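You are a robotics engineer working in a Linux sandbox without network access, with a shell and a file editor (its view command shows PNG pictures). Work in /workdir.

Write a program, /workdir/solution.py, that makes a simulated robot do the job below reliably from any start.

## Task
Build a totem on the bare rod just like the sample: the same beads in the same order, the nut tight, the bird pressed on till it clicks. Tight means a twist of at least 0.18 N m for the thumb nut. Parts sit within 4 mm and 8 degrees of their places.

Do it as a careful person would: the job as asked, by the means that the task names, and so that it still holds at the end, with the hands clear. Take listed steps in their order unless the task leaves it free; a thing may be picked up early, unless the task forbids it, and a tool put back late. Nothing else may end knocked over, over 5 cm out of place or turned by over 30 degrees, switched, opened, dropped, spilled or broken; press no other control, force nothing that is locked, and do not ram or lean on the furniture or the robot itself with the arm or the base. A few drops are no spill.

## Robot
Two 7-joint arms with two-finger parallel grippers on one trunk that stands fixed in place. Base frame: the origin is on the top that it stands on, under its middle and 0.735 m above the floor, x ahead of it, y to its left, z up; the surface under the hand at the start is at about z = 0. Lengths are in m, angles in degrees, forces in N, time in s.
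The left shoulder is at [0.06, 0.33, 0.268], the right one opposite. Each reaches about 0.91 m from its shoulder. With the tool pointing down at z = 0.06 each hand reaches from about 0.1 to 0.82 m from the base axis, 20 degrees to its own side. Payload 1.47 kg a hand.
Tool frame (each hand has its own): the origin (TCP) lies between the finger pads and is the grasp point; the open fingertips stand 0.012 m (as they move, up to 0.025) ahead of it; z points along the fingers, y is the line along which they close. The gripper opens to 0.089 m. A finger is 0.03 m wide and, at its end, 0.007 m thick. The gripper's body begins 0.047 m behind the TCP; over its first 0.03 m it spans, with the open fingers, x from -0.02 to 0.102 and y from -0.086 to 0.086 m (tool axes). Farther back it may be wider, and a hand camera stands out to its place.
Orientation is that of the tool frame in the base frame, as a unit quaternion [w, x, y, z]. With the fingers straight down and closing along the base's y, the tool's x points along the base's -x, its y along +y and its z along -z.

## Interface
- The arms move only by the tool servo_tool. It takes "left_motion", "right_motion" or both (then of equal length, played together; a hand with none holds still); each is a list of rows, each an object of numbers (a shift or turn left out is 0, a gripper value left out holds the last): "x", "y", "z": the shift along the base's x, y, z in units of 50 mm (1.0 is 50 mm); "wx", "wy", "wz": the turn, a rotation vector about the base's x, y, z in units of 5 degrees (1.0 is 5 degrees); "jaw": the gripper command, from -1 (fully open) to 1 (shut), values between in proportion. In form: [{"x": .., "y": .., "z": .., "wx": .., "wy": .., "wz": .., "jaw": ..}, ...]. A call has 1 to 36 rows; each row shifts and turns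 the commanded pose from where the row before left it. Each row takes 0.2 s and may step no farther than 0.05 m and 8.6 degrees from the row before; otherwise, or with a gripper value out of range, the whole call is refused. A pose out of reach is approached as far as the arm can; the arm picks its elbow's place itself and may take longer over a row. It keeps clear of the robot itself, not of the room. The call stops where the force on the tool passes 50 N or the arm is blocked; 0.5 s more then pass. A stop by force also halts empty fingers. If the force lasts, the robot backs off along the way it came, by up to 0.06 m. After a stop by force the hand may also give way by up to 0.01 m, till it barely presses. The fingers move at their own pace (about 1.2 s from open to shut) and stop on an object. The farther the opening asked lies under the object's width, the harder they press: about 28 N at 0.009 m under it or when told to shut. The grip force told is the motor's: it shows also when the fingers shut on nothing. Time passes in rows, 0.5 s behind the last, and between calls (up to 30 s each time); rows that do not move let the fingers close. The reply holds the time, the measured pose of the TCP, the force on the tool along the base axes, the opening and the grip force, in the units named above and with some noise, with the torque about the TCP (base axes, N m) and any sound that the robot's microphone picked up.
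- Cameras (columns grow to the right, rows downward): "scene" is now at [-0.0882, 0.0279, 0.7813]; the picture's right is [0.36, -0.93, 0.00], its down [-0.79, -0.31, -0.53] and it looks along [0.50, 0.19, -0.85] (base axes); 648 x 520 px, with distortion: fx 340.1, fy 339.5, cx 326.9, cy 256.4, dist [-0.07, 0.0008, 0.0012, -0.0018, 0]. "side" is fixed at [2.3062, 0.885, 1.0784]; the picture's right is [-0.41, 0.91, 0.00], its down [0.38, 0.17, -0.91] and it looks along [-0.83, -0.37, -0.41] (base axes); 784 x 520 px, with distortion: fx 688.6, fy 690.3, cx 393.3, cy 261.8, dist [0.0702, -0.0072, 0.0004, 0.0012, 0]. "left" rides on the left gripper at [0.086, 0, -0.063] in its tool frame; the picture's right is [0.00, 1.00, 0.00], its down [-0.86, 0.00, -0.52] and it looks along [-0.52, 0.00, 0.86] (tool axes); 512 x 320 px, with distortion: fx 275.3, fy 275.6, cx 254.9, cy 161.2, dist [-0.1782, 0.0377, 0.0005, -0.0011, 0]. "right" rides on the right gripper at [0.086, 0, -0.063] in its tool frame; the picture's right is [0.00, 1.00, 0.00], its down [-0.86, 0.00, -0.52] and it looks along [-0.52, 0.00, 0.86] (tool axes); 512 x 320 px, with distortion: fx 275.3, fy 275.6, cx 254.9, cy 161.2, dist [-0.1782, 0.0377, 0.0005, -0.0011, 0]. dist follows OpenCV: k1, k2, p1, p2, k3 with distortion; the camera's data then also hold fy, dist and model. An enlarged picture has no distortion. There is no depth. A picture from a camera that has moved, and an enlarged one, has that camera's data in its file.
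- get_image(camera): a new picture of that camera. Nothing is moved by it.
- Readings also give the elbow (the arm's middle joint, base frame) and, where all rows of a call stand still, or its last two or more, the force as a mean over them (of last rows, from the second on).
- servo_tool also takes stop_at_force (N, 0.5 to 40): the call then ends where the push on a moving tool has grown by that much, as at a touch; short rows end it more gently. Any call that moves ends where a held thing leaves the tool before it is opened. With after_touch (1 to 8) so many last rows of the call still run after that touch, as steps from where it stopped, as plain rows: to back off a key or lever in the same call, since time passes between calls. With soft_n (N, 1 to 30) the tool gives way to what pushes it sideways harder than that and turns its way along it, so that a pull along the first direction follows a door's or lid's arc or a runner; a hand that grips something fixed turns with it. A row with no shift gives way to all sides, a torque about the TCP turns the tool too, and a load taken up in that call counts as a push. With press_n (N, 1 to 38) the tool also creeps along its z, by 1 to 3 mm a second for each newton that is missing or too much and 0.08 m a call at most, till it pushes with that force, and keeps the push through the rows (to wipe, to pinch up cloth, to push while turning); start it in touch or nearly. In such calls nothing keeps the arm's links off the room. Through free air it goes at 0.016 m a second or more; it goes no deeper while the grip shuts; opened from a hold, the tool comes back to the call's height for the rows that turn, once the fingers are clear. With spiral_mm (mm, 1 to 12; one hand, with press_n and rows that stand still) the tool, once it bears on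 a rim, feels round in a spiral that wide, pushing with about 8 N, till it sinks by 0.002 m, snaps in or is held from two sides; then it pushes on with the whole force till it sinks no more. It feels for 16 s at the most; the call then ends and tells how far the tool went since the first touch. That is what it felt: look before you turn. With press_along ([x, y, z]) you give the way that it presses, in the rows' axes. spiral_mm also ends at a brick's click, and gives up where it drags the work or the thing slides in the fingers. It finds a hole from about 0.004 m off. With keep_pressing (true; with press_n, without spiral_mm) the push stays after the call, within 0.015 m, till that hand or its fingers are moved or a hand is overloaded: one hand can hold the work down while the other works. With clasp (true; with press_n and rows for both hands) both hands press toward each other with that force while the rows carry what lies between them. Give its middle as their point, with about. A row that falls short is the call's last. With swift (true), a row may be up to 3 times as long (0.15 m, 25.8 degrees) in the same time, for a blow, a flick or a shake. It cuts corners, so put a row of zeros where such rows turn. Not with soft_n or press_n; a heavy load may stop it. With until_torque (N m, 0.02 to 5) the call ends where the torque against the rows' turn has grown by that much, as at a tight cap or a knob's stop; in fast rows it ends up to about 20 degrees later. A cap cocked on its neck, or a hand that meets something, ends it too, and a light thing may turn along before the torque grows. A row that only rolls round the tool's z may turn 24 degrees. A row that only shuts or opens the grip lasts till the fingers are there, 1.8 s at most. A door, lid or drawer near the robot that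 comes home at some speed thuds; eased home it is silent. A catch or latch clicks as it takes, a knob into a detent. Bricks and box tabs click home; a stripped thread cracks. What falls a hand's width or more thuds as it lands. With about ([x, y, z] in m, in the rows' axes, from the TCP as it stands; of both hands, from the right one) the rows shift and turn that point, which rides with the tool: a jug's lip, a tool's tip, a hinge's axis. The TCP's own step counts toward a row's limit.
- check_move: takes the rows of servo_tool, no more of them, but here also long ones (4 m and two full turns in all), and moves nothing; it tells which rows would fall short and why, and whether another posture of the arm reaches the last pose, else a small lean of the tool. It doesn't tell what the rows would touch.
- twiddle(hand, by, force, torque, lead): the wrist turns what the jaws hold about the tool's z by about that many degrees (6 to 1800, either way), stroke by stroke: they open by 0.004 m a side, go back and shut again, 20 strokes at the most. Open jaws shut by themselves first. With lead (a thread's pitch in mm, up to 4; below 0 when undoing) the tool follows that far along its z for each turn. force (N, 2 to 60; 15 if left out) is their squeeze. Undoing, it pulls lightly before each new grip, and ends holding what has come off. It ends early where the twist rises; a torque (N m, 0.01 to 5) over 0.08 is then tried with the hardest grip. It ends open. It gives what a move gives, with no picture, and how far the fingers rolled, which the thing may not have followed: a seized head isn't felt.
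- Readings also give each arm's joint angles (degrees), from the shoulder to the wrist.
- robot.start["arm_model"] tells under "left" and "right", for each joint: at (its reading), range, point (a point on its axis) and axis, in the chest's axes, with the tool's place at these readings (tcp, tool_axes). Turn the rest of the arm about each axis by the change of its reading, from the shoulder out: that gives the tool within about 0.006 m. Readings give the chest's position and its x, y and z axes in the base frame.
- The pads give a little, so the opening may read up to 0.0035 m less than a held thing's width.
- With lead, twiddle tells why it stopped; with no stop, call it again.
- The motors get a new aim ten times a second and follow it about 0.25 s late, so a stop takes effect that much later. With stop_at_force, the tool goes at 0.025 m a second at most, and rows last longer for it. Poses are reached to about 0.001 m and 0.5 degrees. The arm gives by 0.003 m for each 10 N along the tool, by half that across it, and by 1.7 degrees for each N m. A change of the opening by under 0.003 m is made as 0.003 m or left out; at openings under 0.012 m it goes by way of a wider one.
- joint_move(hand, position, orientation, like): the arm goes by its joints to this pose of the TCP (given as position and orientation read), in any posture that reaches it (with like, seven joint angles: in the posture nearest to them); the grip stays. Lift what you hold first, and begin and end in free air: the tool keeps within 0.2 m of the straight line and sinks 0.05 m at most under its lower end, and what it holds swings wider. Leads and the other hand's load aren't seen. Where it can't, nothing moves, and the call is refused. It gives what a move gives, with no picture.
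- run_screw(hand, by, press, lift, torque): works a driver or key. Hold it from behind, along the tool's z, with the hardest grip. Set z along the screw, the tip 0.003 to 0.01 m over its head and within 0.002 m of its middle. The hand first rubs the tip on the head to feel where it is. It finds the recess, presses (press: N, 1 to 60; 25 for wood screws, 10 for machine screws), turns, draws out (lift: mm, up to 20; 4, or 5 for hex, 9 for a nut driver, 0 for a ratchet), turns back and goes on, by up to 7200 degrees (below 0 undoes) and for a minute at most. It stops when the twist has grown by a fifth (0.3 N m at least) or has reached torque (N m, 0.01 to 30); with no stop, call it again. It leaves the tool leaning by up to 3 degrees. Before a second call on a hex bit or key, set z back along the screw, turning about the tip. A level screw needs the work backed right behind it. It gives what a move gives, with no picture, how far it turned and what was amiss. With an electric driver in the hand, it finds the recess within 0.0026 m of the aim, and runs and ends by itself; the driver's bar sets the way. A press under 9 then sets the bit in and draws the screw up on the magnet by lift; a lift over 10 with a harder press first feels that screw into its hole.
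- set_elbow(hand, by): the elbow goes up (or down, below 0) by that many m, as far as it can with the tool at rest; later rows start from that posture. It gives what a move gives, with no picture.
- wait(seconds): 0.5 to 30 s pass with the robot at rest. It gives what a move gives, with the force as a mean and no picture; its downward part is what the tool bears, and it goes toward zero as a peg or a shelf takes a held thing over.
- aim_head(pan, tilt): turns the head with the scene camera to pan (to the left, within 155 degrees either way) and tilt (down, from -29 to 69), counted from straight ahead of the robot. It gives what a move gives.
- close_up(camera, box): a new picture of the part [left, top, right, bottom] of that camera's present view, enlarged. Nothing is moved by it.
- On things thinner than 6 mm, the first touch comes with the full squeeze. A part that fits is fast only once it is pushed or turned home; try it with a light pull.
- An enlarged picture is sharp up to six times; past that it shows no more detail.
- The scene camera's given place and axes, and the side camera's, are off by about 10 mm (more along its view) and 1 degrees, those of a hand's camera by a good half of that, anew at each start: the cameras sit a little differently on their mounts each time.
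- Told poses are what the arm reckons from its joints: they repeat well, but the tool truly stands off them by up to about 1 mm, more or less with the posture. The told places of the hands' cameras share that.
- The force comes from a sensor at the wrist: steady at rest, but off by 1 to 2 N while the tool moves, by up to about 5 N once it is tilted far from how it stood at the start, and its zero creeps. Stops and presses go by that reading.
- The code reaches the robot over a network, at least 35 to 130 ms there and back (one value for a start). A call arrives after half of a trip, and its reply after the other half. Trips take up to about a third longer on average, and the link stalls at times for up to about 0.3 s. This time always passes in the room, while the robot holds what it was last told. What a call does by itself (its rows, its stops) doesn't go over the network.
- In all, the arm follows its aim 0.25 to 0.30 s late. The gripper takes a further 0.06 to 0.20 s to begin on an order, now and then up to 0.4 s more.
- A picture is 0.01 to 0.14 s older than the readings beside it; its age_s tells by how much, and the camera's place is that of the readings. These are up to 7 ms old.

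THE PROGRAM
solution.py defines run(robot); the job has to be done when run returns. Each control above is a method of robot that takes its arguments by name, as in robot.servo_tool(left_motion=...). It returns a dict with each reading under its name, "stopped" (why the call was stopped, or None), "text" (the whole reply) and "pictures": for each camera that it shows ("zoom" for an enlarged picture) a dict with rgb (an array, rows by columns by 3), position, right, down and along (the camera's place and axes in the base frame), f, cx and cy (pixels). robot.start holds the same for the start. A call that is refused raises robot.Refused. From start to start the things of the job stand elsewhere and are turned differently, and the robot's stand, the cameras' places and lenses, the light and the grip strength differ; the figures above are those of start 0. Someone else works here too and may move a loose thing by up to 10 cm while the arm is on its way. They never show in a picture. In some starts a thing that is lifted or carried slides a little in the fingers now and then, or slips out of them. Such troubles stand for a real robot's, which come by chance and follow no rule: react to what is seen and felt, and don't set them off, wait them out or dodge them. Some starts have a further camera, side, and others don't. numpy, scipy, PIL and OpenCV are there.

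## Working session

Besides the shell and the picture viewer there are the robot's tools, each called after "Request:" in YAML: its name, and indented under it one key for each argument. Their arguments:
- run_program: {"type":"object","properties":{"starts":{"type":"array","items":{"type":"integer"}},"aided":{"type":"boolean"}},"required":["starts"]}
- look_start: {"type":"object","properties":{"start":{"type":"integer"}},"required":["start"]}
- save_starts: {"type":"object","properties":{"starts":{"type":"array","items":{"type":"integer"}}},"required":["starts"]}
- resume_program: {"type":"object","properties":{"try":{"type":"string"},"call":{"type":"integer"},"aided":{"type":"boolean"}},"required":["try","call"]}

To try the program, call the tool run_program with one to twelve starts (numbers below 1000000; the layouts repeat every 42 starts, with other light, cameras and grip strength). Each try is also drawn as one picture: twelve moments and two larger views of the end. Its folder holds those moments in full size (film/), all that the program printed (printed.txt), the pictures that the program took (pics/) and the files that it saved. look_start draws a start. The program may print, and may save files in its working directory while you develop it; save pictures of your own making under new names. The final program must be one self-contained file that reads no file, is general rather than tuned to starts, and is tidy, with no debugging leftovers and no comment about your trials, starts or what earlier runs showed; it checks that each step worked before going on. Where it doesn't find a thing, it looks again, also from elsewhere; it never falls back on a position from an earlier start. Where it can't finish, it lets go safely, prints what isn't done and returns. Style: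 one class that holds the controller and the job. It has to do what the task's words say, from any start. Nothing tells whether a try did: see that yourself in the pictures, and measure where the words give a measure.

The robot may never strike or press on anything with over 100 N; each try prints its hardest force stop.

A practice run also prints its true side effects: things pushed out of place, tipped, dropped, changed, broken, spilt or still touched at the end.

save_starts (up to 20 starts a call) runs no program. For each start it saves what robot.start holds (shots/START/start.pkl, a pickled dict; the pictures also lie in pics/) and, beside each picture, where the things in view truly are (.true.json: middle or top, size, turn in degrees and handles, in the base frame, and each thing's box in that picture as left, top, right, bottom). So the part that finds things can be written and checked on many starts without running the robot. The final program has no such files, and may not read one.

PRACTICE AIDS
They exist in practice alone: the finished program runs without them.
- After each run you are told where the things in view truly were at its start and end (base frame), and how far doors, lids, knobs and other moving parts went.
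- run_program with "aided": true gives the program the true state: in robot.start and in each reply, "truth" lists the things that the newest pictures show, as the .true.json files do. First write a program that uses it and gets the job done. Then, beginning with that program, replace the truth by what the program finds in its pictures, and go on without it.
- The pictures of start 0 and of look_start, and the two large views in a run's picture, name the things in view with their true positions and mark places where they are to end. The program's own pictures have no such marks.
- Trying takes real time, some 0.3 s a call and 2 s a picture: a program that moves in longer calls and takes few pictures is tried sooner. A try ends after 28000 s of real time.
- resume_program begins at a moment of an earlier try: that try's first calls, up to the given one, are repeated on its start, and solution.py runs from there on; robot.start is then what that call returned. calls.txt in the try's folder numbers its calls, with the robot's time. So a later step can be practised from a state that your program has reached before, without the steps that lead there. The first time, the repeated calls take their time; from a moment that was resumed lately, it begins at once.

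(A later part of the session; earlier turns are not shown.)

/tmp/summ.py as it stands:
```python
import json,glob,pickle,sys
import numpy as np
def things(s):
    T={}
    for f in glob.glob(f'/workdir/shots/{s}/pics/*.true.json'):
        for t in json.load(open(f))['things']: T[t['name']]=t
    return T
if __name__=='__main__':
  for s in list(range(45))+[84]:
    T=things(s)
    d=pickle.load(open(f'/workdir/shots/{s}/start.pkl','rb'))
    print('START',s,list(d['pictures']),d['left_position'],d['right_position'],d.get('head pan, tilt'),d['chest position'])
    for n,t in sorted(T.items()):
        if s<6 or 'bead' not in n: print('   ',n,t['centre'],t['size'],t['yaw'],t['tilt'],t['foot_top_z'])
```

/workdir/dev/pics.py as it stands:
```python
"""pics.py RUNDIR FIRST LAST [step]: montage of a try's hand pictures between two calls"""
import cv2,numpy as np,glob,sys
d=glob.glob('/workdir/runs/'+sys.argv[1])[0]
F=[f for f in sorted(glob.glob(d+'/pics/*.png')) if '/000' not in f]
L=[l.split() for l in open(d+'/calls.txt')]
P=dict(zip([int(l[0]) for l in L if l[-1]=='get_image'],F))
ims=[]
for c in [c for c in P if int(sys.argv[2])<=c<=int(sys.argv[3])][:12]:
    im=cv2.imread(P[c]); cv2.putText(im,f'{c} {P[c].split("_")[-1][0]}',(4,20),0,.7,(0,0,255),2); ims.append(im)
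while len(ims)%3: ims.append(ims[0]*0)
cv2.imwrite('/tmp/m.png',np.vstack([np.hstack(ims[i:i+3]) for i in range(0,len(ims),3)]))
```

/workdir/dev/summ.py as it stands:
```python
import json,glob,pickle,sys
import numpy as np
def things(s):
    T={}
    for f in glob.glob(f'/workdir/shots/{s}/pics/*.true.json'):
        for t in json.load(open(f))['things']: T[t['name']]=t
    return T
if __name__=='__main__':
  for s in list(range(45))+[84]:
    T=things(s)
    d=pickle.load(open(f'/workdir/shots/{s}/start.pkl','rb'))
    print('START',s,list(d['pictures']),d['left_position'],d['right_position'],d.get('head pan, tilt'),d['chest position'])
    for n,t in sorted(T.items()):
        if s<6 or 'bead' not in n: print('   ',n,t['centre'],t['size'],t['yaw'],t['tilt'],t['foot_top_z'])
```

Request:
run_program:
  starts: [187,188,189,190,191,192,193,194,195,196,253,295]

```text
start 187: the program ran to its end; ended at 740 s after 405 calls; force stops 0; side effects: none; picture: runs/077_start187/film.png
truly, at the start (base frame, m): totem stand middle [0.443, 0.192, 0.144], turned -128.0 degrees; ball bead middle [0.312, -0.128, 0.02], turned -156.0 degrees; saucer bead middle [0.673, 0.3, 0.009], turned -5.0 degrees; melon bead middle [0.526, 0.071, 0.018], turned -141.0 degrees; drum bead middle [0.168, 0.143, 0.015], turned 122.0 degrees; diamond bead middle [0.336, 0.12, 0.015], turned -123.0 degrees; bell bead middle [0.699, 0.151, 0.017], turned 4.0 degrees; berry bead middle [0.606, 0.19, 0.014], turned -43.0 degrees; thumb nut middle [0.389, -0.109, 0.007], turned -53.0 degrees; bird finial middle [0.618, 0.008, 0.012], turned -137.0 degrees; cone bead middle [0.495, -0.014, 0.016], turned 45.0 degrees; barrel bead middle [0.361, -0.021, 0.023], turned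 45.0 degrees; sample totem middle [0.322, 0.394, 0.163], turned 83.0 degrees
truly, at the end (base frame, m): totem stand middle [0.443, 0.192, 0.144], turned -128.0 degrees; ball bead middle [0.443, 0.193, 0.065], turned -56.0 degrees; saucer bead middle [0.443, 0.191, 0.094], turned 13.0 degrees; melon bead middle [0.444, 0.192, 0.121], turned -77.0 degrees; drum bead middle [0.443, 0.192, 0.154], turned -133.0 degrees; diamond bead middle [0.444, 0.193, 0.184], turned -98.0 degrees; bell bead middle [0.444, 0.192, 0.216], turned 70.0 degrees; berry bead middle [0.444, 0.192, 0.246], turned 3.0 degrees; thumb nut middle [0.443, 0.192, 0.267], turned -59.0 degrees; bird finial middle [0.444, 0.192, 0.303], turned 161.0 degrees; sample totem middle [0.322, 0.394, 0.163], turned 83.0 degrees

start 188: the program ran to its end; ended at 750 s after 400 calls; force stops 0; side effects: none; picture: runs/077_start188/film.png
truly, at the start (base frame, m): totem stand middle [0.539, 0.195, 0.144], turned 111.0 degrees; ball bead middle [0.365, -0.156, 0.02], turned 27.0 degrees; saucer bead middle [0.679, 0.276, 0.009], turned -177.0 degrees; melon bead middle [0.639, 0.365, 0.018], turned 76.0 degrees; drum bead middle [0.389, 0.233, 0.015], turned 154.0 degrees; diamond bead middle [0.428, 0.02, 0.015], turned 29.0 degrees; bell bead middle [0.744, 0.17, 0.017], turned 105.0 degrees; berry bead middle [0.454, 0.307, 0.014], turned -130.0 degrees; thumb nut middle [0.333, 0.164, 0.007], turned 66.0 degrees; bird finial middle [0.596, 0.039, 0.012], turned 59.0 degrees; cone bead middle [0.495, -0.014, 0.016], turned 45.0 degrees; barrel bead middle [0.361, -0.021, 0.023], turned 45.0 degrees; sample totem middle [0.378, 0.444, 0.163], turned 82.0 degrees
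truly, at the end (base frame, m): totem stand middle [0.539, 0.195, 0.144], turned 111.0 degrees; ball bead middle [0.538, 0.196, 0.065], turned -8.0 degrees; saucer bead middle [0.539, 0.196, 0.094], turned 148.0 degrees; melon bead middle [0.538, 0.195, 0.121], turned -179.0 degrees; drum bead middle [0.539, 0.196, 0.154], turned 140.0 degrees; diamond bead middle [0.538, 0.195, 0.184], turned -9.0 degrees; bell bead middle [0.539, 0.195, 0.216], turned 60.0 degrees; berry bead middle [0.538, 0.196, 0.246], turned -141.0 degrees; thumb nut middle [0.539, 0.195, 0.267], turned 27.0 degrees; bird finial middle [0.54, 0.195, 0.303], turned 160.0 degrees; sample totem middle [0.378, 0.444, 0.163], turned 82.0 degrees

start 189: the program ran to its end; ended at 784 s after 407 calls; force stops 0; side effects: none; picture: runs/077_start189/film.png
truly, at the start (base frame, m): totem stand middle [0.398, 0.331, 0.144], turned -100.0 degrees; ball bead middle [0.55, 0.347, 0.02], turned -76.0 degrees; saucer bead middle [0.501, 0.489, 0.009], turned -53.0 degrees; melon bead middle [0.596, 0.454, 0.018], turned 12.0 degrees; drum bead middle [0.426, -0.003, 0.015], turned 80.0 degrees; diamond bead middle [0.249, 0.222, 0.015], turned 147.0 degrees; bell bead middle [0.601, 0.565, 0.017], turned 95.0 degrees; berry bead middle [0.377, 0.206, 0.014], turned -7.0 degrees; thumb nut middle [0.366, 0.452, 0.007], turned -4.0 degrees; bird finial middle [0.356, 0.593, 0.012], turned 21.0 degrees; barrel bead middle [0.47, 0.14, 0.023], turned 90.0 degrees; sample totem middle [0.21, 0.481, 0.163], turned 54.0 degrees; cone bead middle [0.56, 0.24, 0.016], turned 90.0 degrees
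truly, at the end (base frame, m): totem stand middle [0.398, 0.331, 0.144], turned -100.0 degrees; ball bead middle [0.398, 0.33, 0.065], turned -32.0 degrees; saucer bead middle [0.398, 0.331, 0.094], turned -48.0 degrees; melon bead middle [0.398, 0.331, 0.121], turned 108.0 degrees; drum bead middle [0.397, 0.331, 0.154], turned 89.0 degrees; diamond bead middle [0.398, 0.33, 0.184], turned -90.0 degrees; bell bead middle [0.398, 0.332, 0.216], turned -165.0 degrees; berry bead middle [0.397, 0.331, 0.246], turned -13.0 degrees; thumb nut middle [0.398, 0.331, 0.267], turned -46.0 degrees; bird finial middle [0.397, 0.331, 0.303], turned 1.0 degrees; sample totem middle [0.21, 0.481, 0.163], turned 54.0 degrees

start 190: the program ran to its end; ended at 819 s after 440 calls; force stops 0; side effects: none; picture: runs/077_start190/film.png
truly, at the start (base frame, m): totem stand middle [0.377, 0.19, 0.144], turned 46.0 degrees; ball bead middle [0.54, 0.112, 0.02], turned 135.0 degrees; saucer bead middle [0.537, 0.223, 0.009], turned 103.0 degrees; melon bead middle [0.624, 0.083, 0.018], turned 61.0 degrees; drum bead middle [0.455, 0.301, 0.015], turned 82.0 degrees; diamond bead middle [0.292, 0.093, 0.015], turned -157.0 degrees; bell bead middle [0.721, 0.193, 0.017], turned -6.0 degrees; berry bead middle [0.424, 0.025, 0.014], turned 36.0 degrees; thumb nut middle [0.287, -0.051, 0.007], turned -167.0 degrees; bird finial middle [0.611, 0.292, 0.012], turned -123.0 degrees; barrel bead middle [0.361, -0.021, 0.023], turned 45.0 degrees; sample totem middle [0.38, 0.455, 0.163], turned 85.0 degrees; cone bead middle [0.495, -0.014, 0.016], turned 45.0 degrees
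truly, at the end (base frame, m): totem stand middle [0.377, 0.191, 0.144], turned 46.0 degrees; ball bead middle [0.377, 0.19, 0.065], turned -136.0 degrees; saucer bead middle [0.377, 0.19, 0.094], turned 177.0 degrees; melon bead middle [0.378, 0.191, 0.121], turned 171.0 degrees; drum bead middle [0.377, 0.191, 0.154], turned 85.0 degrees; diamond bead middle [0.378, 0.191, 0.184], turned -134.0 degrees; bell bead middle [0.379, 0.191, 0.216], turned 47.0 degrees; berry bead middle [0.378, 0.19, 0.246], turned 64.0 degrees; thumb nut middle [0.377, 0.191, 0.267], turned 146.0 degrees; bird finial middle [0.378, 0.191, 0.303], turned -155.0 degrees; sample totem middle [0.38, 0.455, 0.163], turned 85.0 degrees
The saucer: the lift was stopped.

start 191: the program ran to its end; ended at 763 s after 409 calls; force stops 0; side effects: none; picture: runs/077_start191/film.png
truly, at the start (base frame, m): totem stand middle [0.235, 0.27, 0.144], turned 41.0 degrees; ball bead middle [0.147, 0.127, 0.02], turned -153.0 degrees; saucer bead middle [0.384, 0.396, 0.009], turned 113.0 degrees; melon bead middle [0.384, 0.229, 0.018], turned 136.0 degrees; drum bead middle [0.476, 0.277, 0.015], turned 74.0 degrees; diamond bead middle [0.334, 0.068, 0.015], turned -149.0 degrees; bell bead middle [0.524, 0.549, 0.017], turned 0.0 degrees; berry bead middle [0.441, 0.545, 0.014], turned -173.0 degrees; thumb nut middle [0.43, 0.007, 0.007], turned -43.0 degrees; bird finial middle [0.521, 0.434, 0.012], turned 150.0 degrees; barrel bead middle [0.42, 0.09, 0.023], turned 90.0 degrees; cone bead middle [0.51, 0.19, 0.016], turned 90.0 degrees; sample totem middle [0.195, 0.463, 0.163], turned 108.0 degrees
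truly, at the end (base frame, m): totem stand middle [0.236, 0.27, 0.144], turned 41.0 degrees; ball bead middle [0.235, 0.271, 0.065], turned 156.0 degrees; saucer bead middle [0.235, 0.271, 0.094], turned 118.0 degrees; melon bead middle [0.236, 0.269, 0.121], turned 11.0 degrees; drum bead middle [0.236, 0.271, 0.154], turned 157.0 degrees; diamond bead middle [0.237, 0.27, 0.184], turned -81.0 degrees; bell bead middle [0.237, 0.271, 0.216], turned -5.0 degrees; berry bead middle [0.235, 0.27, 0.246], turned 159.0 degrees; thumb nut middle [0.236, 0.27, 0.267], turned -62.0 degrees; bird finial middle [0.235, 0.271, 0.303], turned -40.0 degrees; sample totem middle [0.195, 0.463, 0.163], turned 108.0 degrees

start 192: the program ran to its end; ended at 862 s after 445 calls; force stops 0; side effects: none; picture: runs/077_start192/film.png
truly, at the start (base frame, m): totem stand middle [0.308, 0.144, 0.144], turned -111.0 degrees; ball bead middle [0.475, -0.166, 0.02], turned -146.0 degrees; saucer bead middle [0.458, 0.303, 0.009], turned 94.0 degrees; melon bead middle [0.465, 0.028, 0.018], turned 111.0 degrees; drum bead middle [0.259, -0.034, 0.015], turned 34.0 degrees; diamond bead middle [0.449, 0.166, 0.015], turned 134.0 degrees; bell bead middle [0.586, 0.379, 0.017], turned -123.0 degrees; berry bead middle [0.277, 0.285, 0.014], turned -29.0 degrees; thumb nut middle [0.534, 0.181, 0.007], turned 156.0 degrees; bird finial middle [0.595, -0.037, 0.012], turned 101.0 degrees; barrel bead middle [0.47, -0.06, 0.023], turned 90.0 degrees; cone bead middle [0.56, 0.04, 0.016], turned 90.0 degrees; sample totem middle [0.1, 0.171, 0.163], turned 114.0 degrees
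truly, at the end (base frame, m): totem stand middle [0.308, 0.144, 0.144], turned -111.0 degrees; ball bead middle [0.309, 0.144, 0.065], turned 175.0 degrees; saucer bead middle [0.309, 0.144, 0.094], turned 142.0 degrees; melon bead middle [0.309, 0.144, 0.121], turned 162.0 degrees; drum bead middle [0.309, 0.143, 0.154], turned 74.0 degrees; diamond bead middle [0.308, 0.144, 0.184], turned 138.0 degrees; bell bead middle [0.308, 0.145, 0.216], turned -162.0 degrees; berry bead middle [0.308, 0.143, 0.246], turned -5.0 degrees; thumb nut middle [0.308, 0.144, 0.267], turned 32.0 degrees; bird finial middle [0.309, 0.145, 0.303], turned -120.0 degrees
The saucer: stopped (left hand): the held thing left the tool; the commanded pose is now the measured one.
The saucer: it moved, or something is in the way.

start 193: the program ran to its end; ended at 785 s after 411 calls; force stops 0; side effects: none; picture: runs/077_start193/film.png
truly, at the start (base frame, m): totem stand middle [0.375, 0.188, 0.144], turned -106.0 degrees; ball bead middle [0.391, -0.13, 0.02], turned 43.0 degrees; saucer bead middle [0.654, 0.276, 0.009], turned -111.0 degrees; melon bead middle [0.662, 0.159, 0.018], turned 9.0 degrees; drum bead middle [0.227, 0.127, 0.015], turned -178.0 degrees; diamond bead middle [0.422, 0.015, 0.015], turned 36.0 degrees; bell bead middle [0.536, 0.333, 0.017], turned -4.0 degrees; berry bead middle [0.509, 0.101, 0.014], turned -176.0 degrees; thumb nut middle [0.497, 0.271, 0.007], turned 117.0 degrees; bird finial middle [0.583, 0.198, 0.013], turned -58.0 degrees; cone bead middle [0.495, -0.014, 0.016], turned 45.0 degrees; barrel bead middle [0.361, -0.021, 0.023], turned 45.0 degrees; sample totem middle [0.335, 0.404, 0.163], turned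 42.0 degrees
truly, at the end (base frame, m): totem stand middle [0.375, 0.189, 0.144], turned -106.0 degrees; ball bead middle [0.375, 0.188, 0.065], turned -2.0 degrees; saucer bead middle [0.376, 0.188, 0.094], turned -90.0 degrees; melon bead middle [0.376, 0.189, 0.121], turned -129.0 degrees; drum bead middle [0.376, 0.189, 0.154], turned -88.0 degrees; diamond bead middle [0.376, 0.189, 0.184], turned 54.0 degrees; bell bead middle [0.375, 0.188, 0.216], turned -39.0 degrees; berry bead middle [0.375, 0.188, 0.246], turned -176.0 degrees; thumb nut middle [0.375, 0.189, 0.267], turned -3.0 degrees; bird finial middle [0.375, 0.189, 0.303], turned -61.0 degrees; sample totem middle [0.335, 0.404, 0.163], turned 42.0 degrees
The ball: it lies elsewhere now.
The ball: it lies elsewhere now.

start 194: the program ran to its end; ended at 790 s after 426 calls; force stops 0; side effects: none; picture: runs/077_start194/film.png
truly, at the start (base frame, m): totem stand middle [0.423, 0.132, 0.144], turned 40.0 degrees; ball bead middle [0.586, 0.034, 0.02], turned -97.0 degrees; saucer bead middle [0.547, 0.248, 0.009], turned 40.0 degrees; melon bead middle [0.618, 0.166, 0.018], turned -162.0 degrees; drum bead middle [0.321, 0.265, 0.015], turned 65.0 degrees; diamond bead middle [0.246, 0.119, 0.015], turned -86.0 degrees; bell bead middle [0.575, 0.357, 0.017], turned 5.0 degrees; berry bead middle [0.475, 0.31, 0.014], turned 149.0 degrees; thumb nut middle [0.719, 0.213, 0.007], turned -68.0 degrees; bird finial middle [0.376, -0.115, 0.012], turned 43.0 degrees; sample totem middle [0.407, 0.425, 0.163], turned 58.0 degrees; cone bead middle [0.495, -0.014, 0.016], turned 45.0 degrees; barrel bead middle [0.361, -0.021, 0.023], turned 45.0 degrees
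truly, at the end (base frame, m): totem stand middle [0.423, 0.132, 0.144], turned 40.0 degrees; ball bead middle [0.422, 0.132, 0.065], turned -48.0 degrees; saucer bead middle [0.422, 0.132, 0.094], turned 60.0 degrees; melon bead middle [0.423, 0.131, 0.121], turned -98.0 degrees; drum bead middle [0.423, 0.132, 0.154], turned 70.0 degrees; diamond bead middle [0.423, 0.132, 0.184], turned -151.0 degrees; bell bead middle [0.424, 0.132, 0.216], turned -37.0 degrees; berry bead middle [0.422, 0.131, 0.246], turned 64.0 degrees; thumb nut middle [0.423, 0.132, 0.267], turned 144.0 degrees; bird finial middle [0.424, 0.132, 0.303], turned 141.0 degrees; sample totem middle [0.407, 0.425, 0.163], turned 58.0 degrees

start 195: the program ran to its end; ended at 744 s after 401 calls; force stops 0; side effects: none; picture: runs/077_start195/film.png
truly, at the start (base frame, m): totem stand middle [0.459, 0.158, 0.144], turned 147.0 degrees; ball bead middle [0.419, 0.005, 0.02], turned -143.0 degrees; saucer bead middle [0.623, 0.34, 0.009], turned -100.0 degrees; melon bead middle [0.666, 0.114, 0.018], turned -69.0 degrees; drum bead middle [0.271, 0.152, 0.015], turned 71.0 degrees; diamond bead middle [0.198, 0.062, 0.015], turned 7.0 degrees; bell bead middle [0.541, 0.049, 0.017], turned 109.0 degrees; berry bead middle [0.548, 0.263, 0.014], turned -155.0 degrees; thumb nut middle [0.595, 0.201, 0.007], turned 130.0 degrees; bird finial middle [0.353, 0.084, 0.012], turned 137.0 degrees; barrel bead middle [0.361, -0.021, 0.023], turned 45.0 degrees; sample totem middle [0.353, 0.39, 0.163], turned 8.0 degrees; cone bead middle [0.495, -0.014, 0.016], turned 45.0 degrees
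truly, at the end (base frame, m): totem stand middle [0.459, 0.158, 0.144], turned 147.0 degrees; ball bead middle [0.458, 0.158, 0.065], turned -78.0 degrees; saucer bead middle [0.459, 0.158, 0.094], turned -51.0 degrees; melon bead middle [0.459, 0.158, 0.121], turned -5.0 degrees; drum bead middle [0.46, 0.159, 0.154], turned 67.0 degrees; diamond bead middle [0.459, 0.157, 0.184], turned 63.0 degrees; bell bead middle [0.46, 0.159, 0.216], turned 79.0 degrees; berry bead middle [0.459, 0.157, 0.246], turned -177.0 degrees; thumb nut middle [0.459, 0.158, 0.267], turned 23.0 degrees; bird finial middle [0.46, 0.157, 0.303], turned 143.0 degrees; sample totem middle [0.353, 0.39, 0.163], turned 8.0 degrees

start 196: the program ran to its end; ended at 738 s after 418 calls; force stops 0; side effects: none; picture: runs/077_start196/film.png
truly, at the start (base frame, m): totem stand middle [0.47, 0.272, 0.144], turned 50.0 degrees; ball bead middle [0.534, 0.074, 0.02], turned 56.0 degrees; saucer bead middle [0.424, 0.087, 0.009], turned 143.0 degrees; melon bead middle [0.567, 0.421, 0.018], turned -108.0 degrees; drum bead middle [0.348, 0.116, 0.015], turned -58.0 degrees; bell bead middle [0.663, 0.161, 0.017], turned -93.0 degrees; berry bead middle [0.332, 0.197, 0.014], turned -51.0 degrees; thumb nut middle [0.632, 0.053, 0.007], turned 138.0 degrees; bird finial middle [0.583, 0.212, 0.012], turned -33.0 degrees; sample totem middle [0.342, 0.409, 0.163], turned 69.0 degrees; cone bead middle [0.495, -0.014, 0.016], turned 45.0 degrees; barrel bead middle [0.361, -0.021, 0.023], turned 45.0 degrees
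truly, at the end (base frame, m): totem stand middle [0.47, 0.272, 0.144], turned 50.0 degrees; ball bead middle [0.471, 0.271, 0.065], turned 171.0 degrees; saucer bead middle [0.47, 0.271, 0.094], turned 156.0 degrees; melon bead middle [0.471, 0.271, 0.121], turned -167.0 degrees; drum bead middle [0.47, 0.271, 0.154], turned 4.0 degrees; diamond bead middle [0.469, 0.272, 0.184], turned -30.0 degrees; bell bead middle [0.47, 0.272, 0.216], turned -43.0 degrees; berry bead middle [0.471, 0.272, 0.246], turned -93.0 degrees; thumb nut middle [0.47, 0.272, 0.267], turned 148.0 degrees; bird finial middle [0.471, 0.272, 0.303], turned -159.0 degrees; sample totem middle [0.342, 0.409, 0.163], turned 69.0 degrees
The saucer: it moved, or something is in the way.

start 253: the program ran to its end; ended at 48 s after 24 calls; force stops 0; side effects: none; picture: runs/077_start253/film.png
truly, at the start (base frame, m): totem stand middle [0.335, 0.338, 0.144], turned 99.0 degrees; ball bead middle [0.47, 0.385, 0.02], turned 126.0 degrees; saucer bead middle [0.377, 0.473, 0.009], turned 20.0 degrees; melon bead middle [0.509, 0.498, 0.018], turned -72.0 degrees; drum bead middle [0.186, 0.327, 0.015], turned -78.0 degrees; diamond bead middle [0.291, 0.175, 0.015], turned 96.0 degrees; bell bead middle [0.489, 0.577, 0.017], turned 14.0 degrees; berry bead middle [0.252, 0.481, 0.014], turned 25.0 degrees; thumb nut middle [0.444, 0.173, 0.007], turned 83.0 degrees; bird finial middle [0.176, 0.477, 0.012], turned 98.0 degrees; sample totem middle [0.048, 0.491, 0.163], turned 125.0 degrees
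truly, at the end (base frame, m): totem stand middle [0.335, 0.338, 0.144], turned 99.0 degrees; ball bead middle [0.47, 0.385, 0.02], turned 126.0 degrees; saucer bead middle [0.377, 0.473, 0.009], turned 20.0 degrees; melon bead middle [0.509, 0.498, 0.018], turned -72.0 degrees; drum bead middle [0.186, 0.327, 0.015], turned -78.0 degrees; diamond bead middle [0.291, 0.175, 0.015], turned 96.0 degrees; bell bead middle [0.489, 0.577, 0.017], turned 14.0 degrees; berry bead middle [0.252, 0.481, 0.014], turned 25.0 degrees; thumb nut middle [0.444, 0.173, 0.007], turned 83.0 degrees; bird finial middle [0.176, 0.477, 0.012], turned 98.0 degrees; sample totem middle [0.048, 0.491, 0.163], turned 125.0 degrees
The totem is not finished: the sample and the stand were not found. Not done: beads, nut, bird.

start 295: the program ran to its end; ended at 781 s after 438 calls; force stops 0; side effects: none; picture: runs/077_start295/film.png
truly, at the start (base frame, m): totem stand middle [0.335, 0.339, 0.144], turned 99.0 degrees; ball bead middle [0.47, 0.385, 0.02], turned 126.0 degrees; saucer bead middle [0.377, 0.473, 0.009], turned 20.0 degrees; melon bead middle [0.509, 0.498, 0.018], turned -72.0 degrees; drum bead middle [0.186, 0.327, 0.015], turned -78.0 degrees; diamond bead middle [0.291, 0.175, 0.015], turned 96.0 degrees; bell bead middle [0.489, 0.577, 0.017], turned 14.0 degrees; berry bead middle [0.252, 0.481, 0.014], turned 25.0 degrees; thumb nut middle [0.444, 0.173, 0.007], turned 83.0 degrees; bird finial middle [0.176, 0.477, 0.012], turned 98.0 degrees; sample totem middle [0.048, 0.491, 0.163], turned 125.0 degrees
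truly, at the end (base frame, m): totem stand middle [0.335, 0.339, 0.144], turned 99.0 degrees; ball bead middle [0.335, 0.34, 0.065], turned 116.0 degrees; saucer bead middle [0.334, 0.339, 0.094], turned -1.0 degrees; melon bead middle [0.334, 0.339, 0.121], turned -67.0 degrees; drum bead middle [0.334, 0.338, 0.154], turned 50.0 degrees; diamond bead middle [0.336, 0.34, 0.184], turned 82.0 degrees; bell bead middle [0.335, 0.34, 0.216], turned 28.0 degrees; berry bead middle [0.336, 0.338, 0.246], turned -72.0 degrees; thumb nut middle [0.335, 0.339, 0.267], turned 47.0 degrees; bird finial middle [0.334, 0.338, 0.303], turned 49.0 degrees; sample totem middle [0.048, 0.491, 0.163], turned 125.0 degrees
```

```bash
cd /workdir; md5sum solution.py; wc solution.py; cd dev; python pics.py 077_start253 0 30; ls /workdir; ls -d /workdir/*/077_start253* 2>/dev/null
```

```text
c480b25f70a3eeb1af224a3b1e1d553e  solution.py
 1507 10261 87056 solution.py
__pycache__
dev
pics
runs
shots
solution.py
start0
/workdir/runs/077_start253
```

```bash
cd /workdir; cat dev/replay.py; grep -n "def " solution.py
```

```text
"""replays a final run's pictures to the program, with a kinematic stand-in for the arms"""
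from data import *
import json
from summ import things as true_things
from scipy.spatial.transform import Rotation
class Diverged(Exception): pass
def pictures(run):
    d=rundir(run); out=[]
    for f in sorted(glob.glob(d+'/pics/*.png'),key=lambda f:int(os.path.basename(f).split('_')[0])):
        if os.path.basename(f).startswith('000'): continue
        out.append(f)
    return out
def read(f):
    pic=json.load(open(f[:-3]+'json')); pic['rgb']=cv2.imread(f)[:,:,::-1].copy(); return pic
class Replay(TB):
    def __init__(s,run):
        n=int(run.split('start')[1]); st=pickle.load(open(f'/workdir/shots/{n}/start.pkl','rb')); st.pop('pictures')
        super().__init__(Record(start=st,Refused=KeyError)); s.state=dict(st); s.files=pictures(run); s.shown=[]
        s.truth={SHORT.get(k.split()[0],k.split()[0]):t for k,t in true_things(n).items()}
    def err(s,n):
        return 1000*np.linalg.norm(s.things[n].position[:2]-s.truth[n]['centre'][:2]) if n in s.truth and n in s.things else np.nan
    def setq(s,h,q):
        p,R,_=s.forward(h,q[None]); s.state[h+'_joint angles']=np.degrees(q); s.state[h+'_position']=p[0]; s.state[h+'_orientation']=np.roll(Rotation.from_matrix(R[0]).as_quat(),1)
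    def travel(s,h,a,b): s.setq(h,b); return True
    def grip(s,h,o): s.state[h+'_opening']=max(o,1e-4)
    def shift(s,h,by,spin=(0,0,0),step=0,**k):
        p,R=s.pose(h); path,able=s.follow(h,s.joints(h)[None],(p+by)[None],(Rotation.from_rotvec(spin).as_matrix()@R)[None]); s.setq(h,path[0,-1]); return able[0]
    def look(s,h):
        f=s.files[len(s.shown)]; pic=read(f); p,R=s.pose(h)
        if h not in f: raise Diverged(f)
        if np.linalg.norm(p+R@s.CAMERA_PLACE-pic['position'])>.02:
            C=np.transpose([pic[k] for k in('right','down','along')]); a=np.radians(s.CAMERA_PITCH)
            R=Rotation.from_matrix(C@np.array([[0,1,0],[-np.cos(a),0,-np.sin(a)],[-np.sin(a),0,np.cos(a)]])).as_matrix(); p=pic['position']-R@s.CAMERA_PLACE
            q,_=s.postures(h,p[None],R[None],True)
            if len(q): s.setq(h,q[np.argmin(np.linalg.norm(q-s.joints(h),axis=1))])
        v=s.develop(h,pic); v.call=len(s.shown); s.shown.append(v); return v
92:    def __init__(self, robot):
115:    def require(condition, trouble):
119:    def pose(self, hand):
123:    def joints(self, hand):
126:    def opening(self, hand):
129:    def force(self, hand):
132:    def torque(self, hand):
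135:    def holds(self, hand):
138:    def command(self, control, **arguments):
144:    def servo(self, hand, rows, **options):
147:    def shift(self, hand, by, spin=(0, 0, 0), step=0.03, **options):
155:    def move(self, hand, p, R=None, **options):
161:    def grip(self, hand, opening):
164:    def travel(self, hand, start, goal):
184:    def turn(axis, degrees):
190:    def spin(before, after):
197:    def facing(self, yaw, tilt=0.0):
202:    def balls_along(capsules):
207:    def load_arm(self, hand):
223:    def chain(arm, q):
234:    def forward(self, hand, q):
243:    def newton(self, hand, q, p, R, damping, fixed_swivel=False):
253:    def slack(self, hand, q):
259:    def postures(self, hand, p, R, flipped):
283:    def settle(self, hand, q):
291:    def follow(self, hand, q, p, R):
308:    def fingertip(opening):
312:    def hand_balls(self, opening, load):
323:    def body(self, hand, q, opening=None, load=None):
336:    def columns(self, spots):
353:    def ball_gaps(centres, radii, others, other_radii):
359:    def room_on_table(self, centres, radii, link, work=None, floor=0.0):
371:    def clearance(self, hand, q, opening=None, load=None, care=1, **table):
392:    def route(self, hand, goal):
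396:        def room(q):
401:        def free(a, b):
425:    def options(self, hand, poses, cost, opening=None, load=None, care=1, settled=False, **table):
455:    def feasible(self, hand, poses, cost, **setting):
458:    def go(self, hand, poses, cost, cares=CARES, **setting):
467:    def other(self, hand):
470:    def park(self, hand):
480:    def watch(self, hand, target, distances, pitches, yaws=range(0, 360, 20)):
491:    def lathe(outline, sides=32):
496:    def catalogue(self):
502:        def loose(name, colour, parts, hole, ends=(-1, 1), grip=(0, 0, 0)):
535:    def colour_gap(self, rgb, colour):
542:    def develop(self, hand, picture):
568:    def look(self, hand):
571:    def camera(self, view):
576:    def project(self, view, points):
581:    def ground(self, view, pixel, height):
587:    def labels(self, view, points):
594:    def hidden(origin, points, balls):
602:    def visible(self, view, points, name=None):
624:    def outline(self, view, thing):
660:    def edges(self, view, thing, span):
684:    def adjust(self, things, views, spans, mounts=False):
727:    def match(self, thing, views, blur=1.2):
747:    def best_fit(self, guesses, views, keep=3, spans=(6, 4, 2.5, 2, 2)):
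758:    def grey_blocks(self, views):
768:        def share(patch):
784:    def colourful(self, block, views):
793:    def rod_on(self, stand, views, spans=(5, 4, 3, 2, 2)):
797:    def find_towers(self, views):
814:    def spots(self, views, kind):
835:    def on_table(point):
838:    def lies_on_table(self, view, pixel):
846:    def rest_poses(self, name, tumbled):
855:    def support(self, point):
860:    def identify(self, names, views, tumbled=False):
882:    def taken(self, point, ignored):
887:    def read_totem(self, tower, view):
891:        def agreement(stack):
898:        def grown(stack, level):
909:    def stack_top(self, names=None):
913:    def thing(self, name, position, axes, leeway=RESTING):
916:    def carried(self, hand):
924:    def use(self, hand):
929:    def overviews(self, hand):
936:    def close_views(self, hand):
945:    def survey(self):
965:    def side_views(self, tower):
972:    def read_sample(self):
982:    def confirm(self, name, views, least=GOOD_MATCH, flips=(0,)):
993:    def review(self, name, views):
1003:    def search(self, name, near):
1005:        def pictures():
1019:    def lost(self, name, trouble):
1024:    def seat(self, name):
1028:    def on_rod(self, name, view):
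1041:    def grip_point(thing):
1044:    def grasps(self, thing):
1057:    def grasp_place(self, thing, R):
1064:    def in_tool(thing, p, R):
1067:    def barred(self, hand, p, R):
1072:    def approach(self, name, whim):
1096:    def descend(self, hand, p, R):
1108:    def fetch(self, name, whim):
1147:    def lift(self, hand):
1158:    def load_slid(self, hand, view):
1160:        def fit(leeway):
1177:    def let_go(self, hand, opening):
1183:    def inland(self, spots):
1188:    def room_around(self, spots, ignored=None):
1191:    def spot_costs(self, spots, ignored=None):
1196:    def nudge(self, name):
1228:    def set_down(self, hand):
1243:    def free_hands(self):
1262:    def threadings(self, load):
1287:        def place(height, axes):
1296:    def rod_tip(self, views):
1308:    def caught(self, hand):
1317:    def slip_on(self, hand, tip):
1319:        def sunk():
1322:        def on():
1338:    def swivel(self, hand, spin, by=(0, 0, 0)):
1342:    def ease(self, hand, free):
1350:    def slide(self, hand, height, free):
1360:    def swing(self, hand, R, free):
1375:    def thread(self, hand):
1409:    def mount(self, name):
1434:    def come_down(self, place, yaws, roll, opening):
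1446:    def tighten(self):
1463:    def press(self, hand, travel, force):
1470:    def press_bird(self):
1483:    def work(self):
1506:def run(robot):
```

View /tmp/m.png

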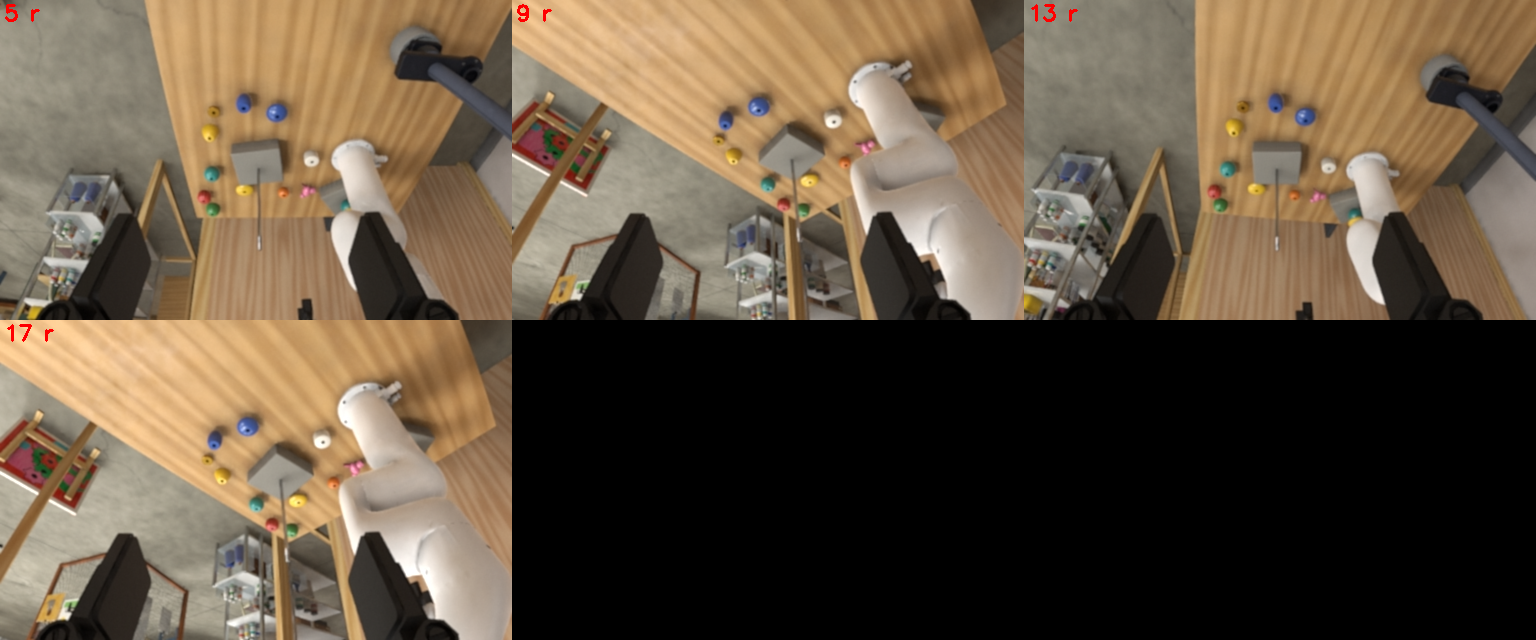

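```bash
cd /workdir; sed -n 755,815p solution.py; sed -n 922,982p solution.py; sed -n 1480,1507p solution.py; cat runs/077_start253/printed.txt; cat runs/077_start253/calls.txt; ls runs/077_start253/pics; ls shots | tr '\n' ' '
```

```text
    # ------------------------------------------------------------------ finding things

    def grey_blocks(self, views):
        """The things on the table that look most like a totem's base."""
        cell = 0.005
        x, y = np.meshgrid(np.arange(0, 0.95, cell), np.arange(-0.5, 0.85, cell), indexing="ij")
        grid = np.c_[x.ravel(), y.ravel(), np.full(x.size, self.BASE_TOP)]
        seen = np.array([self.visible(view, grid) for view in views])
        grey = np.array([self.labels(view, grid) == self.GREY for view in views]) & seen
        seen, grey = (votes.sum(axis=0).reshape(x.shape).astype(np.float32) for votes in (seen, grey))
        radius = np.hypot(*np.mgrid[-26:27, -26:27]) * cell

        def share(patch):
            patch = (patch / patch.sum()).astype(np.float32)
            return cv2.filter2D(grey, -1, patch) / (cv2.filter2D(seen, -1, patch) + 0.05)

        response = (share(radius < 0.06) - share((radius > 0.095) & (radius < 0.13))).ravel()
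        blocks = []
        while response.max() > 0.45 and len(blocks) < 8:
            foot, greyness = grid[response.argmax()] * [1, 1, 0], response.max()
            response[np.linalg.norm(grid[:, :2] - foot[:2], axis=1) < 0.11] = 0
            guesses = [self.thing("sample", foot, self.turn("z", yaw)) for yaw in range(0, 90, 15)]
            for guess in guesses:
                self.adjust([guess], views, (12, 8))
            blocks.append(self.best_fit(guesses, views))
            blocks[-1].greyness = greyness
        return [block for block in blocks if block.score > self.FAIR_MATCH and self.on_table(block.position)]

    def colourful(self, block, views):
        """The share of the height above a block at which the pictures show colour."""
        shares = []
        for shift in np.mgrid[-1:2, -1:2, :1].reshape(3, -1).T * 0.012:
            rod = block.position + shift + np.outer(np.arange(0.07, 0.32, 0.005), self.UP)
            labels = np.concatenate([self.labels(view, rod)[self.visible(view, rod)] for view in views])
            shares.append((labels > self.GREY).sum() / (len(labels) + 5))
        return max(shares)

    def rod_on(self, stand, views, spans=(5, 4, 3, 2, 2)):
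        """The best fit of a rod over the middle of a stand."""
        return self.best_fit([self.thing("rod", stand.position, stand.axes, self.UPRIGHT_ROD)], views, spans=spans)

    def find_towers(self, views):
        """Notes where the stand is, and the sample if that is not known yet. True if both are known then."""
        blocks = self.grey_blocks(views)
        if "sample" not in self.things:
            evidence = [block.score * self.colourful(block, views) for block in blocks]
            if max(evidence, default=0) < 0.5 / len(views) ** 0.6:
                return False
            self.things["sample"] = blocks[np.argmax(evidence)]
        stands = [self.best_fit([self.thing("stand", block.position, block.axes)], views) for block in blocks
                  if block.greyness > 0.7 and np.linalg.norm(block.position - self.things["sample"].position) > 0.1]
        for stand in sorted(stands, key=lambda stand: -stand.score):
            # A patch of floor can look like the base, but neither a rod nor beads rise from it.
            if stand.score > 0.37 and self.rod_on(stand, views).score + self.colourful(stand, views) > self.GOOD_MATCH:
                self.things["stand"] = stand
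                return True
        return False

    def spots(self, views, kind):
        """Patches of a kind's colour and about its size over the table, as (view, pixel), the largest of each place."""
    # ------------------------------------------------------------------ looking around

    def use(self, hand):
        """Makes room for a hand by parking the other one."""
        self.park(self.other(hand))
        return hand

    def overviews(self, hand):
        """Pictures of all parts of the table, one by one."""
        for x, y, yaw in ((0.3, 0.05, 300), (0.6, 0.05, 20), (0.55, 0.35, 100), (0.25, 0.4, 190)):
            yaws = range(yaw - 40, yaw + 41, 20)
            if self.watch(self.use(hand), np.array([x, y, 0]), (0.5, 0.55, 0.6), (20, 30, 10), yaws):
                yield self.look(hand)

    def close_views(self, hand):
        """Pictures from close over the loose things, from three sides."""
        loose = np.array([thing.position for name, thing in self.things.items() if name in self.TURNED])
        crowding = np.exp(-(np.linalg.norm(loose - loose[:, None], axis=2) / 0.12) ** 2).sum(axis=1)
        for first in (0, 120, 240):
            if any(self.watch(self.use(hand), place, (0.18, 0.22), (31, 21, 41), range(first, first + 80, 20))
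                   for place in loose[np.argsort(-crowding)]):
                yield self.look(hand)

    def survey(self):
        """Finds the two towers from afar, then the loose things, and with them how the cameras sit on their mounts."""
        self.move("right", np.r_[self.pose("right")[0][:2], 0.41])
        views = []
        for yaw in (90, 55, 110, 35, 130, 15):
            if self.watch("right", np.array([0.35, 0.25, 0.1]), (0.65, 0.7), (45, 35), (yaw, yaw - 10, yaw + 10)):
                views.append(self.look("right"))
                if len(views) > 1 and self.find_towers(views):
                    break
        self.require("stand" in self.things, "the sample and the stand were not found")
        views += self.overviews("left")
        self.adjust(list(self.things.values()), views, (12, 10, 8, 6, 4, 3), mounts=True)
        self.identify([*self.TURNED, "bird"], views)
        self.adjust(list(self.things.values()), views, (4, 3), mounts=True)
        views += [*self.close_views("right"), *self.close_views("left")]
        self.adjust(list(self.things.values()), views, (10, 8, 6, 4, 3, 2, 2), mounts=True)
        self.identify([name for name in (*self.TURNED, "bird") if name not in self.things], views)
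        self.table += [thing.position for thing in self.things.values()]
        self.astray = self.things["stand"].position

    def side_views(self, tower):
        """Pictures of a tower from the side, one by one, each from another place."""
        middle = self.things[tower].position + [0, 0, 0.16]
        for hand, yaws in product(self.HANDS, self.SIDES):
            if self.watch(self.use(hand), middle, (0.36, 0.42, 0.5), (70, 60, 50), yaws):
                yield self.look(hand)

    def read_sample(self):
        """The sample's beads from the bottom up, once two pictures agree on a stack that fills the rod."""
        readings = []
        for view in self.side_views("sample"):
            beads = self.read_totem("sample", view)
            if beads in readings and self.stack_top(beads) > self.ROD_TOP - 0.04:
                return beads
            readings.append(beads)
        raise RuntimeError("the sample could not be read")

    def confirm(self, name, views, least=GOOD_MATCH, flips=(0,)):
                self.shift(hand, 0.08 * self.UP)
        self.require(self.snapped, "the bird did not click")

    def work(self):
        """Does the job. Where a step fails for good, it frees the hands and tells what is not done."""
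        undone = ["beads", "nut", "bird"]
        try:
            self.survey()
            undone[:1] = self.read_sample()
            while undone:
                self.mount(undone[0])
                if undone[0] == "nut":
                    self.tighten()
                elif undone[0] == "bird":
                    self.press_bird()
                del undone[0]
        except (RuntimeError, LookupError, ValueError, self.robot.Refused) as trouble:
            print(f"The totem is not finished: {trouble}. Not done: {', '.join(undone)}.")
            self.free_hands()
        for hand in self.HANDS:
            try:
                self.park(hand)
            except (RuntimeError, self.robot.Refused) as trouble:
                print(f"The {hand} arm is not parked: {trouble}.")


def run(robot):
    TotemBuilder(robot).work()
The totem is not finished: the sample and the stand were not found. Not done: beads, nut, bird.
1 1.4 s servo_tool
2 4.2 s joint_move
3 6.9 s joint_move
4 9.6 s joint_move
5 9.7 s get_image
6 12.4 s joint_move
7 15.0 s joint_move
8 17.6 s joint_move
9 17.6 s get_image
10 21.2 s joint_move
11 23.6 s joint_move
12 26.0 s joint_move
13 26.1 s get_image
14 29.9 s joint_move
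15 32.3 s joint_move
16 34.7 s joint_move
17 34.7 s get_image
18 39.0 s joint_move
19 40.7 s joint_move
20 42.1 s joint_move
21 43.6 s joint_move
22 45.0 s joint_move
23 46.5 s joint_move
24 48.0 s joint_move
000_left.json
000_left.png
000_right.json
000_right.png
000_scene.json
000_scene.png
000_side.json
000_side.png
006_right.json
006_right.png
012_right.json
012_right.png
017_right.json
017_right.png
022_right.json
022_right.png
0 1 10 100 101 102 103 104 105 106 107 108 109 11 110 111 112 113 114 115 116 117 118 119 12 120 121 122 123 124 125 126 127 128 129 13 130 131 132 133 134 135 136 137 138 139 14 15 16 17 18 19 2 20 21 22 23 24 25 26 27 28 29 3 30 31 32 33 34 35 36 37 38 39 4 40 41 42 43 44 5 6 7 8 84 9 
```

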